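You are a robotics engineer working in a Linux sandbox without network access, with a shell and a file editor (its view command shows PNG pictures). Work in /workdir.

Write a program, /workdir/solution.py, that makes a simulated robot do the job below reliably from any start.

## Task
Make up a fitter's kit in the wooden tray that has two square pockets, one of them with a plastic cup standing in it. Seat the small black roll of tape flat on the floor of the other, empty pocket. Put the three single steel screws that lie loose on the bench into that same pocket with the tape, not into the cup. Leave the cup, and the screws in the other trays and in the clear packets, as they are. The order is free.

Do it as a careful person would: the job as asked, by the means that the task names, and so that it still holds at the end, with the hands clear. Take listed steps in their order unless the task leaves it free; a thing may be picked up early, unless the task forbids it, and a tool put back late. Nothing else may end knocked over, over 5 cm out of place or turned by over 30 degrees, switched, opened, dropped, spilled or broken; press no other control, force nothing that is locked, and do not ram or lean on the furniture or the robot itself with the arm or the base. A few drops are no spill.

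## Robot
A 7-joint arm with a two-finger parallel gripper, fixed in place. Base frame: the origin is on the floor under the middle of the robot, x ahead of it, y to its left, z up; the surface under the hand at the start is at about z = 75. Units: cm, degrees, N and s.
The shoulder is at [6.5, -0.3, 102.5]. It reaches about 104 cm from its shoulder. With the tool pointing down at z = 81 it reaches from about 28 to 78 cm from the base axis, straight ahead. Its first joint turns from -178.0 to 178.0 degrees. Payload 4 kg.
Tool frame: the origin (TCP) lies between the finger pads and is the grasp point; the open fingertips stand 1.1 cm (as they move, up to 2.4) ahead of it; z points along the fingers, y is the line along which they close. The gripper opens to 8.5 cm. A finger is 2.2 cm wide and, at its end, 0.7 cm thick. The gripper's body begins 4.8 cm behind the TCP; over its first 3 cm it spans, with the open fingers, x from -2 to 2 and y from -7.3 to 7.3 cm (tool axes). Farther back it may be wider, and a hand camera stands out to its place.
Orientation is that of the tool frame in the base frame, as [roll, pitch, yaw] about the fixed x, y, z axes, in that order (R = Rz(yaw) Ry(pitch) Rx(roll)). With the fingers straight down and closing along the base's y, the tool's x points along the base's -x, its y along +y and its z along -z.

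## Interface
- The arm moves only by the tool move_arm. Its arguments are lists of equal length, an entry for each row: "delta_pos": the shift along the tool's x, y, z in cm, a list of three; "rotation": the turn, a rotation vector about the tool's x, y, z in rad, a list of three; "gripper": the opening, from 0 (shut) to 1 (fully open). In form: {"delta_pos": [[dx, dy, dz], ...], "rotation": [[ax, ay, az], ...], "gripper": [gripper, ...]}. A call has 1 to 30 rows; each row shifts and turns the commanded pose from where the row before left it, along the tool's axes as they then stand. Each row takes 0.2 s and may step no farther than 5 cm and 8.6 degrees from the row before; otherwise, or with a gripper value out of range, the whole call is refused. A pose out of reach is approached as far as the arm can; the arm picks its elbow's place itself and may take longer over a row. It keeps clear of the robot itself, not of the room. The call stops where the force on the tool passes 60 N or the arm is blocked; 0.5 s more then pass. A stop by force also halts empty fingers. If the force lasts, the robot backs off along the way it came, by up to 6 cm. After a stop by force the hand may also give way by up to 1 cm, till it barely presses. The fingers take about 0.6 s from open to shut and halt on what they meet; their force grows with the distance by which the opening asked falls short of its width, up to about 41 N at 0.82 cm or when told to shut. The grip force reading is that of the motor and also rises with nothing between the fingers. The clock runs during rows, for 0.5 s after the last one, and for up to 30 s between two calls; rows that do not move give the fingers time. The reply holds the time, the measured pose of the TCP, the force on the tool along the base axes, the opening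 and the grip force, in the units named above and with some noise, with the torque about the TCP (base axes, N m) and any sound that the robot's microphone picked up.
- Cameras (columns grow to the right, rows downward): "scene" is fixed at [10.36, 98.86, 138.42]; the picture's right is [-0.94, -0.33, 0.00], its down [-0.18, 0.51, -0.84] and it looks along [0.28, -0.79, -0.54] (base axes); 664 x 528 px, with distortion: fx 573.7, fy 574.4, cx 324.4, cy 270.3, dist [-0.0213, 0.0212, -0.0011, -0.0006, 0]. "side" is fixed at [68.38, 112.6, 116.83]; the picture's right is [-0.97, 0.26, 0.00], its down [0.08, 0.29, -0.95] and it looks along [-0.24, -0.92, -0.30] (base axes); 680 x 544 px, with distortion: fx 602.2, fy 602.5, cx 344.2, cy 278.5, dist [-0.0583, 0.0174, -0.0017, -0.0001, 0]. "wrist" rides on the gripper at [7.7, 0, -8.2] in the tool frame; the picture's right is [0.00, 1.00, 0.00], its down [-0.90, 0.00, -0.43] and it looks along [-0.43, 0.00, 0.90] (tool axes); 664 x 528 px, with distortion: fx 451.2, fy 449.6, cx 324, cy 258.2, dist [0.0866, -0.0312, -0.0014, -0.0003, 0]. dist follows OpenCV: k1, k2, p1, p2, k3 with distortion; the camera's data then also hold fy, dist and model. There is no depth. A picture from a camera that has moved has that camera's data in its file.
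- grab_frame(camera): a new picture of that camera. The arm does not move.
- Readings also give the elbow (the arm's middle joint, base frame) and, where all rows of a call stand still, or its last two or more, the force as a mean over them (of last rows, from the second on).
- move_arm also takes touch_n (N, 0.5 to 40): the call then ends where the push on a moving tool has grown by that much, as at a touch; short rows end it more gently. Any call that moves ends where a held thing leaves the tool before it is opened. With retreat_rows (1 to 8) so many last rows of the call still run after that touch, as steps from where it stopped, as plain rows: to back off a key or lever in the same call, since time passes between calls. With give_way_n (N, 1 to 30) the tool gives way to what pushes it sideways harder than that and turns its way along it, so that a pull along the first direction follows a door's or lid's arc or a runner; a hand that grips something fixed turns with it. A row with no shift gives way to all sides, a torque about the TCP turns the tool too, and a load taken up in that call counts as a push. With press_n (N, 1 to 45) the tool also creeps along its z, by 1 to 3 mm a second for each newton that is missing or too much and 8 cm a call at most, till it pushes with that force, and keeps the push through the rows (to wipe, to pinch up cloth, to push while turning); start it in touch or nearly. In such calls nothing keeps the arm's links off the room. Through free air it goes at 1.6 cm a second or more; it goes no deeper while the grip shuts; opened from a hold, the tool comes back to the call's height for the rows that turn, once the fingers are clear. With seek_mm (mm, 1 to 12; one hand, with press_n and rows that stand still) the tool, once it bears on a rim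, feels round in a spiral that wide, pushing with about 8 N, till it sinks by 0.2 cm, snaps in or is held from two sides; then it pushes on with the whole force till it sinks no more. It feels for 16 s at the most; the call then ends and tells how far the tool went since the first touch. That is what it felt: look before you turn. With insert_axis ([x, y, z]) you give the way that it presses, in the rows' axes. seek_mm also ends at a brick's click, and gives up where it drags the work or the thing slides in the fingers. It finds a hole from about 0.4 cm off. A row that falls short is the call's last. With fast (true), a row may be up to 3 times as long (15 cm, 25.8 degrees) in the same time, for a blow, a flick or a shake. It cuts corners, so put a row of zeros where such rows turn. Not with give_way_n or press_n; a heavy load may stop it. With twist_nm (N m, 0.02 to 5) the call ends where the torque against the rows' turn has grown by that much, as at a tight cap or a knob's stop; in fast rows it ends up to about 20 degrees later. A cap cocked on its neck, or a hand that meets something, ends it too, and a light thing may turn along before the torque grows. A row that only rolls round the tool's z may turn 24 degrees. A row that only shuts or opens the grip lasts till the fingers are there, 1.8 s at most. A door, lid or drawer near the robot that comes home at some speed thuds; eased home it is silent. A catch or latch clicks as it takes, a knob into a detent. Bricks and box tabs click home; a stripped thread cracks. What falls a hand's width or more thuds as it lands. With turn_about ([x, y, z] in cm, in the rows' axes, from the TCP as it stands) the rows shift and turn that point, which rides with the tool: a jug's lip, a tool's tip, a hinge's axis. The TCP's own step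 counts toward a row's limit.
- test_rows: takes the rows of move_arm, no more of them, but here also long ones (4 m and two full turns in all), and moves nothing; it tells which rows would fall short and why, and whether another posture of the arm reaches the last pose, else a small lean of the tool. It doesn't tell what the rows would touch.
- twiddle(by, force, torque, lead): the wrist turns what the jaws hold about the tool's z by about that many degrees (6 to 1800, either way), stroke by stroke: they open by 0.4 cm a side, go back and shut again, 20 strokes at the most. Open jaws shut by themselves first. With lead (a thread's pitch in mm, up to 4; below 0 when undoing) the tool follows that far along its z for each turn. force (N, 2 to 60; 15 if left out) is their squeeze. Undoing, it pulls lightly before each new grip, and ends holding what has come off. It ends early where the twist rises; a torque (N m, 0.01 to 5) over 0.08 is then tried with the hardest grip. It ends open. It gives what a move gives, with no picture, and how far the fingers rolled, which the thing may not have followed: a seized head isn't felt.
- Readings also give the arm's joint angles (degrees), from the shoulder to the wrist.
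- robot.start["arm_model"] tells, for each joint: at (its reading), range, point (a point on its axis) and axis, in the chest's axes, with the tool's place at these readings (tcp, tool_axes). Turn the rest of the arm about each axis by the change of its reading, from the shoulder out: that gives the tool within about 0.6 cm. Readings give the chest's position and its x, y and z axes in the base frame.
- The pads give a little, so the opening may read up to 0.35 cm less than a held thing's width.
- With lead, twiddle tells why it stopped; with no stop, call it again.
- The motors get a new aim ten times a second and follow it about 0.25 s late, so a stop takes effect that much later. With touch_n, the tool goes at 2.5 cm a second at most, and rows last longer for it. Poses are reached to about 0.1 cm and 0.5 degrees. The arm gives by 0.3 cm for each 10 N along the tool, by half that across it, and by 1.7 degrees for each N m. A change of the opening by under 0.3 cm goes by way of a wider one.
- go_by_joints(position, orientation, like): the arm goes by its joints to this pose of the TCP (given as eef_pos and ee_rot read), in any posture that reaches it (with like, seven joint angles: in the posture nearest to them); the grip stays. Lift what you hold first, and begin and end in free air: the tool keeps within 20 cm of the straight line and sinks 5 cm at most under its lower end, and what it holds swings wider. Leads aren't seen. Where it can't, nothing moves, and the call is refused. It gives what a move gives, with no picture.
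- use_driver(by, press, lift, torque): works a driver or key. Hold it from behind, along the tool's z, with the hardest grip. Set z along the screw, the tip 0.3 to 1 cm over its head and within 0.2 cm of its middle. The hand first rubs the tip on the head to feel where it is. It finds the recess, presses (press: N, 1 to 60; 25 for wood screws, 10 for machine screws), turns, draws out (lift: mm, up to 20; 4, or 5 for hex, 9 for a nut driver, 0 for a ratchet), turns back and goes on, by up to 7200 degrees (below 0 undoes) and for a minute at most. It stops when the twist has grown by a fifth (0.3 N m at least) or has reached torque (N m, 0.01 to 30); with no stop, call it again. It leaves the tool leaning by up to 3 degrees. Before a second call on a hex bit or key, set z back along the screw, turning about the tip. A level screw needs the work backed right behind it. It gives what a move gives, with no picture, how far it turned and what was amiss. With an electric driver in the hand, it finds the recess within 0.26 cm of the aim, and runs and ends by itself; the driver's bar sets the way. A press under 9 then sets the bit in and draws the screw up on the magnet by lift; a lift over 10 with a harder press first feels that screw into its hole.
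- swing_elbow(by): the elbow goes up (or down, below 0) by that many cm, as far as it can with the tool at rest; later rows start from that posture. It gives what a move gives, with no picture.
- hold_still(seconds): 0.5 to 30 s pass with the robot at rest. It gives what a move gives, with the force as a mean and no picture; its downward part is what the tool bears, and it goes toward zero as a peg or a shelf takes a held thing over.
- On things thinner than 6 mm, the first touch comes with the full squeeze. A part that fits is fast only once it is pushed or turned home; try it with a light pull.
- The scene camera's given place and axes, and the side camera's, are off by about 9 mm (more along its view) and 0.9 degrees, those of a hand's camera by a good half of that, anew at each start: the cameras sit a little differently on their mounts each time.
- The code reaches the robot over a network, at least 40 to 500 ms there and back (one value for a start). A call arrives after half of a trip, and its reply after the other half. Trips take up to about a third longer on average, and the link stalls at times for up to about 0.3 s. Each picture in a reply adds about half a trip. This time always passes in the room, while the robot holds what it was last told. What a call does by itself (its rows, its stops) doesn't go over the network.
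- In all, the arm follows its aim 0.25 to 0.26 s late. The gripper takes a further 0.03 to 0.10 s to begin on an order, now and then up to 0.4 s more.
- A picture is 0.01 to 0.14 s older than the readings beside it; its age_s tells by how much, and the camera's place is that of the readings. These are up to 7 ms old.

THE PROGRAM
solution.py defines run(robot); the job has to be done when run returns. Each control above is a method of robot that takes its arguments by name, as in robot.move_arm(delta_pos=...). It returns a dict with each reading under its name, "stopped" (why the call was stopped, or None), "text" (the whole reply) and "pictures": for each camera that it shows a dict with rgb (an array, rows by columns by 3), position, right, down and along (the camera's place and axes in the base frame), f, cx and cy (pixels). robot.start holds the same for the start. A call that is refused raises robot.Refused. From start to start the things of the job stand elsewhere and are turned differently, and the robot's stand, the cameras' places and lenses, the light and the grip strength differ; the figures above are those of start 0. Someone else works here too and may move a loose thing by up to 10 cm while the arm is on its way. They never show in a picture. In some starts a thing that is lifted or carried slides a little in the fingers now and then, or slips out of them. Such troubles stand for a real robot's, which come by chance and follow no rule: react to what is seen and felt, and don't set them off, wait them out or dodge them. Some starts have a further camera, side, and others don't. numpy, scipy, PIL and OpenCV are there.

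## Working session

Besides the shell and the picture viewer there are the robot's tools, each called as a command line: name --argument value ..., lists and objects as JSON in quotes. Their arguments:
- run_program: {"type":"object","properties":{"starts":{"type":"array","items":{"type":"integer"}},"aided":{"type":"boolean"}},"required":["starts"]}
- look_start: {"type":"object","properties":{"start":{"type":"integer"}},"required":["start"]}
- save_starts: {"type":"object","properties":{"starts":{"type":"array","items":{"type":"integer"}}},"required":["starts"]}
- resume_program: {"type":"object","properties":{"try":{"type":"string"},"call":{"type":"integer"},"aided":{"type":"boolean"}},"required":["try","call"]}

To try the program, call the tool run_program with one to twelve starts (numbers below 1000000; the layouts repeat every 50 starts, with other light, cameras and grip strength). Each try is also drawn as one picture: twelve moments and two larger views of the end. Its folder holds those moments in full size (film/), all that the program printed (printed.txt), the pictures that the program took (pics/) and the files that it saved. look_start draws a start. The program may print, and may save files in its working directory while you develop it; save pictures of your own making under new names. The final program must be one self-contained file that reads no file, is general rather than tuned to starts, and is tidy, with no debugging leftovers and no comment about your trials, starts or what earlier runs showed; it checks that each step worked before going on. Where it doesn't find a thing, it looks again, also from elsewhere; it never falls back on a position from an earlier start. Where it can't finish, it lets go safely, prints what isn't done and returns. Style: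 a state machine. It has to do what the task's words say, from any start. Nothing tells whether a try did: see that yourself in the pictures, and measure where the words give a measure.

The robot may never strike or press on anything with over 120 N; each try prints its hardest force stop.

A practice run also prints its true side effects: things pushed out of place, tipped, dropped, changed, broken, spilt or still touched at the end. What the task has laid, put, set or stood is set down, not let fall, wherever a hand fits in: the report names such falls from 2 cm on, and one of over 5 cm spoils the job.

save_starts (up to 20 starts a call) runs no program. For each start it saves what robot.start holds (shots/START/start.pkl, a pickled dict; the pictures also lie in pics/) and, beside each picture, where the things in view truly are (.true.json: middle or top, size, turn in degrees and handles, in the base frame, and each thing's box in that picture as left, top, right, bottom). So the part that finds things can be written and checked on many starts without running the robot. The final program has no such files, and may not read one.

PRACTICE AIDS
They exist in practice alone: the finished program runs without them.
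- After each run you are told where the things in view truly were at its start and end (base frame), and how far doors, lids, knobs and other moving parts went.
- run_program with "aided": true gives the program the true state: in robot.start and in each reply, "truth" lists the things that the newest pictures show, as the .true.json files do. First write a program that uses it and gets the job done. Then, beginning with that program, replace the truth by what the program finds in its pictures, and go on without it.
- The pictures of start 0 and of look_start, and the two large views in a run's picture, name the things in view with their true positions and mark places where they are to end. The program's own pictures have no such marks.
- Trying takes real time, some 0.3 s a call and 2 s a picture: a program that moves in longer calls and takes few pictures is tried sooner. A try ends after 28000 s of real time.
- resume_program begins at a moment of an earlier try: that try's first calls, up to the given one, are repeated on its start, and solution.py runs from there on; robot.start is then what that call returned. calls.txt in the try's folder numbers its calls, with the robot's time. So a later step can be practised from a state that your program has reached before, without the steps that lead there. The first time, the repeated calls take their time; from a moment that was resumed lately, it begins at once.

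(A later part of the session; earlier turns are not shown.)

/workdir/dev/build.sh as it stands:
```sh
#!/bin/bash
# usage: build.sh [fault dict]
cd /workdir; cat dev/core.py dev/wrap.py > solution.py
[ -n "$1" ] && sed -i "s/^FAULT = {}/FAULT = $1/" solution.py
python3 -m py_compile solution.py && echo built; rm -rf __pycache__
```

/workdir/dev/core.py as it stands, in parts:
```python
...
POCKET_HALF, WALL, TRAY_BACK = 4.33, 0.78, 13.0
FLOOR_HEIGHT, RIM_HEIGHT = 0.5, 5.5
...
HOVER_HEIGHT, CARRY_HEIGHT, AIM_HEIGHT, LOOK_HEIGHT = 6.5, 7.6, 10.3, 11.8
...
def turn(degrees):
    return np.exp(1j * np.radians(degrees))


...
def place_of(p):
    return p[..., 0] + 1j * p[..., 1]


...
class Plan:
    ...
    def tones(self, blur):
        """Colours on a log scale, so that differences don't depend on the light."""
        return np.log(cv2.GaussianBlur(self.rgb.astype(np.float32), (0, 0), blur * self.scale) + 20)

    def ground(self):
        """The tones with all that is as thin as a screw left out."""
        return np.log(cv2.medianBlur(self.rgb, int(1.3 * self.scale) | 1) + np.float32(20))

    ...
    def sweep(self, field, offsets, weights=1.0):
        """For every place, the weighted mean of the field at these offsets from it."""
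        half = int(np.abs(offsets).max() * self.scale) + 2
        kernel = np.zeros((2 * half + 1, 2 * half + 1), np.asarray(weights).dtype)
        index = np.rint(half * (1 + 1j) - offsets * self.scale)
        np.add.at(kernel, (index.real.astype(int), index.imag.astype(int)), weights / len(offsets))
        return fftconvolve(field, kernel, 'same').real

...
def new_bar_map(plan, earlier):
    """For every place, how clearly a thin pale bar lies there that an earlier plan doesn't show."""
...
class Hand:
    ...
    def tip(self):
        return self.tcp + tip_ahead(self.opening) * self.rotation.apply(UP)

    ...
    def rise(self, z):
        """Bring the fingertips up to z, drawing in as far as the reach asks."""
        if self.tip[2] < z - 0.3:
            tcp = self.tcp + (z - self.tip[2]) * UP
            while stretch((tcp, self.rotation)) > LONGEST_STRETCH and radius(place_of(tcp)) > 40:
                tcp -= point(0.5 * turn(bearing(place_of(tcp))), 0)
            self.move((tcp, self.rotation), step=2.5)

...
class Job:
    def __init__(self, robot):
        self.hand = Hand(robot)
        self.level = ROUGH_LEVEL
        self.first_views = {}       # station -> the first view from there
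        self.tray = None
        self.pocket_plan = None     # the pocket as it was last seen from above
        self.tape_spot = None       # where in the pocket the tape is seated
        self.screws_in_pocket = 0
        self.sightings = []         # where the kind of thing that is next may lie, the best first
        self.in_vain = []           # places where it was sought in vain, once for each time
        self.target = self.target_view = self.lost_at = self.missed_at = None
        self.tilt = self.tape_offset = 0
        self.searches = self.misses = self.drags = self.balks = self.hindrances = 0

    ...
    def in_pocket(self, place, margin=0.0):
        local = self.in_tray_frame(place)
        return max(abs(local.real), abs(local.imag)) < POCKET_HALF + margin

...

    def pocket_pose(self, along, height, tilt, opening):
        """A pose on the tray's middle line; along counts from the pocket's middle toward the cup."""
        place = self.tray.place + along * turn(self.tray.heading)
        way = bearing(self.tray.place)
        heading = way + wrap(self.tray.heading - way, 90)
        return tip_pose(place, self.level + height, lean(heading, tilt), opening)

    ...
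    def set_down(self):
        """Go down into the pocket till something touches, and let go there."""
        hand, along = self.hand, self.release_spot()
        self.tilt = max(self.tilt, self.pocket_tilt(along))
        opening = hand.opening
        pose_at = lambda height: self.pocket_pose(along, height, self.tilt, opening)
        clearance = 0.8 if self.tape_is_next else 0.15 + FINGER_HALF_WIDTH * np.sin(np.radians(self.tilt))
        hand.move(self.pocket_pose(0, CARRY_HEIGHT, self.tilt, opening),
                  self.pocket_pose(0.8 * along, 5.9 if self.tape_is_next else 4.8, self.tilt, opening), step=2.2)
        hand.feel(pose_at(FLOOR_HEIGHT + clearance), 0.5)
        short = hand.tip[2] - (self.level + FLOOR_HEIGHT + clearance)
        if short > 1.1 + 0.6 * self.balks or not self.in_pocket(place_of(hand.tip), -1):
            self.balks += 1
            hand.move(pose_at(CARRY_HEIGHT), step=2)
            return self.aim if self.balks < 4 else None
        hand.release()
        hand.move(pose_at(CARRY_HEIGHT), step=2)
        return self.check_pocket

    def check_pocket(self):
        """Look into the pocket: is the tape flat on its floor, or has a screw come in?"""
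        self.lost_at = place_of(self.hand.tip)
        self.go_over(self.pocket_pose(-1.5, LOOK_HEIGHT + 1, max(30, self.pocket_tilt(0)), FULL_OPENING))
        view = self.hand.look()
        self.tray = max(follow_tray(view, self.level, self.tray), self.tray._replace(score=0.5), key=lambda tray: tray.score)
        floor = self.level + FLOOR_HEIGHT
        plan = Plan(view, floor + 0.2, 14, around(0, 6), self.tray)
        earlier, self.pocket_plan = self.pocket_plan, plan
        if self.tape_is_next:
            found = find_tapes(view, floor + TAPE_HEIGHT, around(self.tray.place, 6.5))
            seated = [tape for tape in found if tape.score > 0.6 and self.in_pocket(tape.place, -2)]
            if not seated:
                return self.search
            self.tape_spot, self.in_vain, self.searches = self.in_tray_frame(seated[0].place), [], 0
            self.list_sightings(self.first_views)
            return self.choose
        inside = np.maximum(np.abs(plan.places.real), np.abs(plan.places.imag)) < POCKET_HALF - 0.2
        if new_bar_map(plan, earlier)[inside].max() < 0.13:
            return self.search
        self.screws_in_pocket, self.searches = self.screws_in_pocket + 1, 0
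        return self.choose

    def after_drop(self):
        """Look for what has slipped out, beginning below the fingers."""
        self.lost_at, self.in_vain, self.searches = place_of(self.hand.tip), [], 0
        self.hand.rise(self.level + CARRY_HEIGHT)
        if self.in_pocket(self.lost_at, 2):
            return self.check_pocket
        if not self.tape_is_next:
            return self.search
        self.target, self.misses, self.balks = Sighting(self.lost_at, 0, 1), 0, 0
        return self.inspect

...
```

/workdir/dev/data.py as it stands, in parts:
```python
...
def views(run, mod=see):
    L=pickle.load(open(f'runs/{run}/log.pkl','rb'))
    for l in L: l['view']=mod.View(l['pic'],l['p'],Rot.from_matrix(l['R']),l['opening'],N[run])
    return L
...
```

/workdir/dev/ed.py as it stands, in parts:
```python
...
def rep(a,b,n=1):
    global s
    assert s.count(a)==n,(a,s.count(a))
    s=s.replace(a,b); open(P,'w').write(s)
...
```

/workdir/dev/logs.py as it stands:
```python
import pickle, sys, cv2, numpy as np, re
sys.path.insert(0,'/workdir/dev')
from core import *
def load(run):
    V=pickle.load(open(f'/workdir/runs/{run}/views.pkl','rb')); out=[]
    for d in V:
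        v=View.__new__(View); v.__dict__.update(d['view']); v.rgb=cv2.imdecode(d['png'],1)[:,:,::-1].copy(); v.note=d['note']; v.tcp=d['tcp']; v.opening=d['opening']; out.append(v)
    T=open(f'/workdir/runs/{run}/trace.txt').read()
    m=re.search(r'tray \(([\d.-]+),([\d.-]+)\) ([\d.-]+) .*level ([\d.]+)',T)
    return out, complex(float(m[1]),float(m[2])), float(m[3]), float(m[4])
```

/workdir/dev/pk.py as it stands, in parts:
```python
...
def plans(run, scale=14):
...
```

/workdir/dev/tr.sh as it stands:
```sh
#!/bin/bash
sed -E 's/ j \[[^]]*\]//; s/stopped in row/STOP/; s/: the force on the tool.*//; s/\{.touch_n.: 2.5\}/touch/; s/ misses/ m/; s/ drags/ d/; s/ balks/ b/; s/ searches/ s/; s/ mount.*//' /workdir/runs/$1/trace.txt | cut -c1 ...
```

View /workdir/tmp/pk.png

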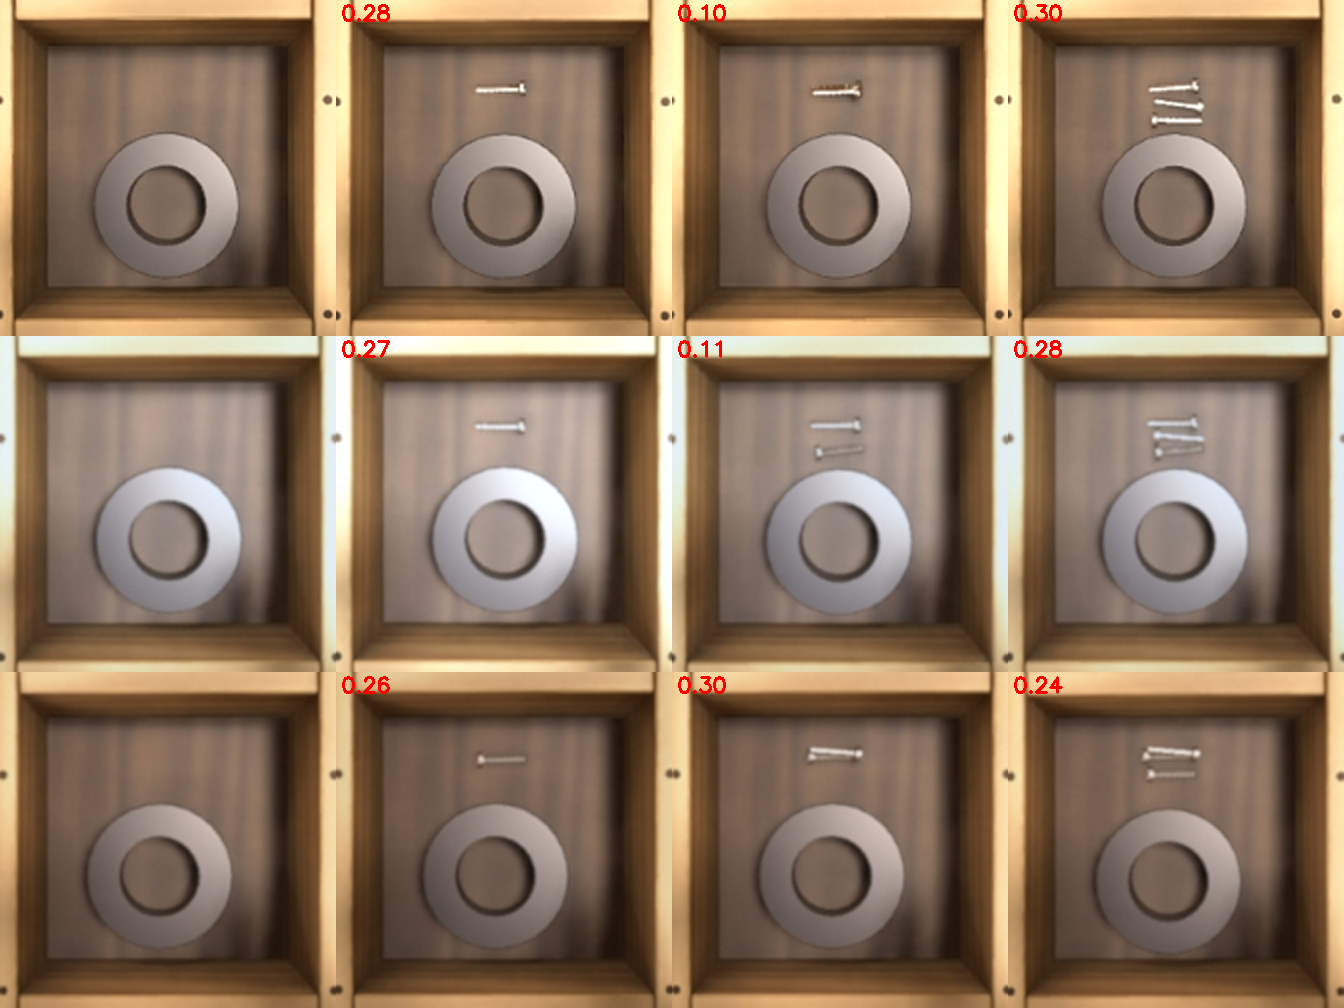

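```bash
cd /workdir; cat > dev/pk2.py <<'E'
import sys,glob,os,pickle
sys.path.insert(0,'/workdir/dev')
from pk import *
D={}
for r in sorted(glob.glob('/workdir/runs/0*')):
    run=os.path.basename(r)
    if int(run[:3])<15 or not os.path.exists(r+'/views.pkl'): continue
    try: D[run]=[p[0] for p in plans(run)]
    except Exception as e: print(run,e)
pickle.dump(D,open('/workdir/tmp/pockets.pkl','wb')); print(len(D))
E
python3 dev/pk2.py
cat > dev/pk3.py <<'E'
import sys,pickle
sys.path.insert(0,'/workdir/dev')
from core import *
D=pickle.load(open('/workdir/tmp/pockets.pkl','rb'))
bar = (np.linspace(-0.6, 0.6, 13)[:, None] + np.array([-0.04j, 0.04j])).ravel()
def thin(of, k=9):
    t=of.tones(0.04).min(2); el=cv2.getStructuringElement(cv2.MORPH_ELLIPSE, (k, k))
    return cv2.morphologyEx(t, cv2.MORPH_TOPHAT, el), cv2.morphologyEx(t, cv2.MORPH_BLACKHAT, el)
def m2(p,e):
    # detail, registered
    a,b=[x.tones(0.04)-x.ground() for x in (p,e)]
    (sx,sy),_=cv2.phaseCorrelate(b.mean(2).astype(np.float64),a.mean(2).astype(np.float64),cv2.createHanningWindow(a.shape[1::-1],cv2.CV_64F))
    b=cv2.warpAffine(b,np.float32([[1,0,sx],[0,1,sy]]),a.shape[1::-1])
    k=np.ones((3,3),np.uint8)
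    gain=np.maximum(a-cv2.dilate(b,k),cv2.erode(b,k)-a).max(2).clip(0,0.3)
    return np.max([p.sweep(gain, bar * turn(h)) for h in range(0, 180, 12)], 0)
def m3(p,e):
    a,b=[x.tones(0.04)-x.ground() for x in (p,e)]
    k=np.ones((5,5),np.uint8)
    gain=np.maximum(a-cv2.dilate(b,k),cv2.erode(b,k)-a).max(2).clip(0,0.3)
    return np.max([p.sweep(gain, bar * turn(h)) for h in range(0, 180, 12)], 0)
res={}
for run,P in D.items():
    for k in range(1,len(P)):
        p,e=P[k],P[k-1]
        inside=np.maximum(np.abs(p.places.real),np.abs(p.places.imag))<POCKET_HALF-0.2
        zone=(p.places.real>0.5)&(np.abs(p.places.imag)<2.6)
        res[run,k]=[f(m) for m in (new_bar_map(p,e),m2(p,e),m3(p,e)) for f in (lambda m:m[inside&zone].max(),lambda m:m[inside&~zone].max())]
A=np.array(list(res.values())); K=list(res)
for c in (0,2,4):
    print('true',[(K[i],round(A[i,c],2)) for i in np.argsort(A[:,c])[:7]])
    print('noise',[(K[i],round(A[i,c+1],2)) for i in np.argsort(-A[:,c+1])[:7]], np.median(A[:,c+1]).round(2))
E
python3 dev/pk3.py | sed 's/np.float64//g'
```

```text
41
true [(('017_start69', 3), (0.01)), (('020_start203', 2), (0.1)), (('020_start207', 2), (0.11)), (('018_start110', 1), (0.14)), (('016_start18', 3), (0.15)), (('020_start202', 2), (0.18)), (('019_start69', 3), (0.18))]
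noise [(('018_start110', 2), (0.12)), (('020_start201', 3), (0.09)), (('019_start110', 2), (0.08)), (('020_start205', 3), (0.08)), (('017_start57', 2), (0.08)), (('018_start110', 1), (0.07)), (('019_start110', 3), (0.06))] 0.01
true [(('017_start69', 3), (0.03)), (('020_start207', 2), (0.1)), (('020_start202', 2), (0.14)), (('019_start69', 2), (0.14)), (('019_start110', 2), (0.15)), (('017_start69', 1), (0.16)), (('019_start111', 2), (0.16))]
noise [(('019_start110', 2), (0.26)), (('019_start103', 3), (0.25)), (('016_start2', 3), (0.23)), (('019_start110', 3), (0.22)), (('019_start69', 3), (0.21)), (('018_start110', 2), (0.2)), (('018_start110', 1), (0.18))] 0.06
true [(('017_start69', 3), (0.01)), (('020_start207', 2), (0.09)), (('020_start202', 2), (0.13)), (('020_start203', 2), (0.13)), (('019_start69', 2), (0.14)), (('019_start110', 2), (0.14)), (('019_start69', 3), (0.15))]
noise [(('018_start110', 2), (0.3)), (('018_start110', 1), (0.3)), (('019_start103', 3), (0.27)), (('016_start2', 3), (0.24)), (('019_start69', 3), (0.22)), (('019_start103', 2), (0.21)), (('019_start110', 2), (0.2))] 0.04
```

```bash
cd /workdir; cat dev/ed.py; cat > tmp/e.py <<'E'
import sys; sys.path.insert(0,'/workdir/dev')
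from ed import *
rep("""        self.screws_in_pocket = 0
""","""        self.screws_in_pocket = 0
        self.left_inside = False    # whether the last thing left the fingers deep in the pocket
""")
rep("""    def pocket_pose(self, along""","""    def hand_is_inside(self):
        return self.in_pocket(place_of(self.hand.tip), -1) and self.hand.tip[2] < self.level + RIM_HEIGHT - 1.5

    def pocket_pose(self, along""")
rep("""        if short > 1.1 + 0.6 * self.balks or not self.in_pocket(place_of(hand.tip), -1):
""","""        self.left_inside = self.hand_is_inside()
        if short > 1.1 + 0.6 * self.balks or not self.left_inside:
""")
rep("""        if new_bar_map(plan, earlier)[inside].max() < 0.13:
""","""        if new_bar_map(plan, earlier)[inside].max() < (0.03 if self.left_inside else 0.13):
""")
rep("""        self.hand.rise(self.level + CARRY_HEIGHT)
        if self.in_pocket(self.lost_at, 2):
""","""        self.left_inside = self.hand_is_inside()
        self.hand.rise(self.level + CARRY_HEIGHT)
        if self.in_pocket(self.lost_at, 2):
""")
E
python3 tmp/e.py; rm -rf dev/__pycache__; grep -n "left_inside\|hand_is_inside" dev/core.py; for r in 020_start200 020_start203 020_start207; do dev/tr.sh $r | grep -A4 SET_DOWN | grep -v "^--"; done | head -70
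```

```text
P='/workdir/dev/core.py'
s=open(P).read()
def rep(a,b,n=1):
    global s
    assert s.count(a)==n,(a,s.count(a))
    s=s.replace(a,b); open(P,'w').write(s)
def between(a,b,new):
    global s
    i=s.index(a); j=s.index(b,i); s=s[:i]+new+s[j:]; open(P,'w').write(s)
520:        self.left_inside = False    # whether the last thing left the fingers deep in the pocket
555:    def hand_is_inside(self):
803:        self.left_inside = self.hand_is_inside()
804:        if short > 1.1 + 0.6 * self.balks or not self.left_inside:
830:        if new_bar_map(plan, earlier)[inside].max() < (0.03 if self.left_inside else 0.13):
838:        self.left_inside = self.hand_is_inside()
SET_DOWN m 0 d 0 b 0 s 0 in 0
   t70 tip [81.07 12.63 81.26] err 0.22 F [-0.1, 0.6, -0.6] open 4.76/25N  
   t73 tip [80.66 12.55 76.81] err 0.31 F [-0.7, 0.5, -0.2] open 4.76/25N touch STOP 10
   t74 tip [80.68 12.56 77.04] err 0.05 F [0.3, 0.0, 0.2] open 5.25/0N  
   t76 tip [80.71 12.4  82.88] err 0.14 F [0.0, 0.4, 0.3] open 5.25/0N  
SET_DOWN m 0 d 0 b 0 s 0 in 0
   t122 tip [83.62 13.03 79.98] err 0.10 F [0.6, -0.6, -0.8] open 1.77/4N  
   t125 tip [84.33 13.35 76.26] err 0.22 F [-0.8, -0.8, -0.3] open 1.77/4N touch 
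   t126 tip [84.32 13.35 76.35] err 0.03 F [1.0, 0.6, -0.5] open 2.38/0N  
   t128 tip [84.25 13.16 83.08] err 0.25 F [0.2, 0.5, -0.1] open 2.38/0N  
SET_DOWN m 0 d 0 b 0 s 0 in 1
   t162 tip [83.41 13.06 79.85] err 0.20 F [-0.6, -0.7, 0.0] open 1.74/8N  
   t164 tip [84.23 13.15 76.42] err 0.34 F [-0.6, -0.3, 1.5] open 1.56/0N touch STOP 8: the held thing left the tool; th
AFTER_DROP m 0 d 0 b 0 s 0 in 1
   t165 tip [84.13 13.34 82.81] err 0.22 F [0.6, 0.4, 0.1] open 1.56/0N  
SET_DOWN m 0 d 0 b 0 s 0 in 2
   t199 tip [83.29 12.99 79.98] err 0.13 F [0.3, 0.1, -0.7] open 1.74/4N  
   t201 tip [83.78 13.27 76.13] err 0.09 F [-0.2, 0.0, 1.2] open 1.74/4N touch 
   t202 tip [83.79 13.31 76.28] err 0.04 F [-0.3, 0.0, -0.5] open 2.34/0N  
   t204 tip [83.8  13.09 82.9 ] err 0.11 F [0.0, -0.1, 0.3] open 2.33/0N  
SET_DOWN m 0 d 0 b 0 s 0 in 0
   t74 tip [85.87 17.33 81.41] err 0.37 F [0.2, 0.5, 1.4] open 4.88/32N  
   t77 tip [85.61 17.53 77.15] err 0.64 F [0.0, 0.3, 1.2] open 4.88/33N touch STOP 10
   t78 tip [85.54 17.55 77.32] err 0.04 F [-1.0, -0.5, 0.2] open 5.37/0N  
   t80 tip [85.48 17.4  82.74] err 0.20 F [-0.4, 0.2, 0.5] open 5.37/0N  
SET_DOWN m 0 d 2 b 0 s 0 in 0
   t168 tip [88.65 18.32 80.16] err 0.20 F [0.8, -0.5, -0.1] open 1.80/6N  
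   t170 tip [89.19 18.26 76.44] err 0.11 F [-0.8, 0.7, 0.7] open 1.80/6N touch STOP 8
   t172 tip [89.22 18.12 76.7 ] err 0.21 F [0.0, 1.7, 1.9] open 2.21/0N  
   t174 tip [89.33 18.47 82.72] err 0.23 F [0.6, 0.2, -0.1] open 2.37/0N  
SET_DOWN m 0 d 1 b 0 s 0 in 1
   t227 tip [88.42 18.1  79.99] err 0.20 F [-0.5, 0.1, -0.7] open 1.79/7N  
   t229 tip [89.18 18.01 76.39] err 0.19 F [0.8, 1.4, 1.2] open 1.79/8N touch 
   t230 tip [89.17 18.   76.49] err 0.01 F [0.5, -0.1, -0.4] open 1.98/0N  
   t236 tip [88.98 18.03 82.88] err 0.05 F [-0.6, -1.3, 0.0] open 2.33/0N  
SET_DOWN m 0 d 0 b 0 s 1 in 1
   t310 tip [88.33 17.64 80.1 ] err 0.20 F [0.0, 0.2, 0.3] open 1.81/6N  
   t313 tip [89.12 18.04 76.52] err 0.29 F [-0.2, 1.0, 2.2] open 1.81/6N touch 
   t314 tip [89.09 17.98 76.43] err 0.20 F [0.2, -0.1, 0.0] open 1.98/0N  
   t320 tip [88.95 18.   82.83] err 0.09 F [-0.7, 0.0, -0.2] open 2.37/0N  
SET_DOWN m 0 d 0 b 0 s 0 in 0
   t68 tip [80.78 12.63 81.04] err 0.12 F [-0.4, -0.5, -0.4] open 4.79/26N  
   t71 tip [80.91 12.53 76.78] err 0.31 F [-0.1, -0.5, 1.3] open 4.79/26N touch STOP 10
   t72 tip [80.83 12.46 76.93] err 0.10 F [-1.4, -0.3, 0.1] open 5.32/0N  
   t73 tip [80.78 12.59 82.91] err 0.08 F [-0.8, 0.4, -1.0] open 5.32/0N  
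SET_DOWN m 0 d 0 b 0 s 0 in 0
   t117 tip [83.57 13.07 79.85] err 0.18 F [1.5, 0.6, 0.3] open 1.81/6N  
   t119 tip [84.24 13.24 76.21] err 0.06 F [0.0, 0.6, -0.8] open 1.81/5N touch 
   t120 tip [84.22 13.25 76.36] err 0.02 F [0.0, 0.9, -0.7] open 2.36/0N  
   t122 tip [84.25 13.24 82.8 ] err 0.06 F [0.7, -0.1, 0.9] open 2.36/0N  
SET_DOWN m 0 d 0 b 0 s 0 in 1
   t157 tip [83.63 13.05 79.91] err 0.15 F [-0.5, 0.6, 0.6] open 1.79/6N  
   t160 tip [83.96 13.34 76.18] err 0.18 F [-0.2, -0.6, 0.7] open 1.79/6N touch 
   t161 tip [83.96 13.37 76.35] err 0.05 F [0.0, 0.3, -0.2] open 2.35/0N  
   t162 tip [84.07 13.06 82.88] err 0.14 F [-0.5, -0.3, 0.3] open 2.35/0N  
SET_DOWN m 0 d 0 b 0 s 1 in 1
   t230 tip [83.44 13.16 80.16] err 0.14 F [0.2, -0.1, -0.5] open 1.76/6N  
   t233 tip [83.99 13.16 76.07] err 0.16 F [0.5, 0.2, 0.1] open 1.76/6N touch 
   t234 tip [84.06 13.21 76.16] err 0.10 F [0.3, -0.5, 0.5] open 2.25/0N  
   t236 tip [83.93 13.39 82.96] err 0.15 F [0.5, -0.2, -0.4] open 2.35/0N  
```

```bash
cd /workdir; dev/build.sh
```

```text
built
```

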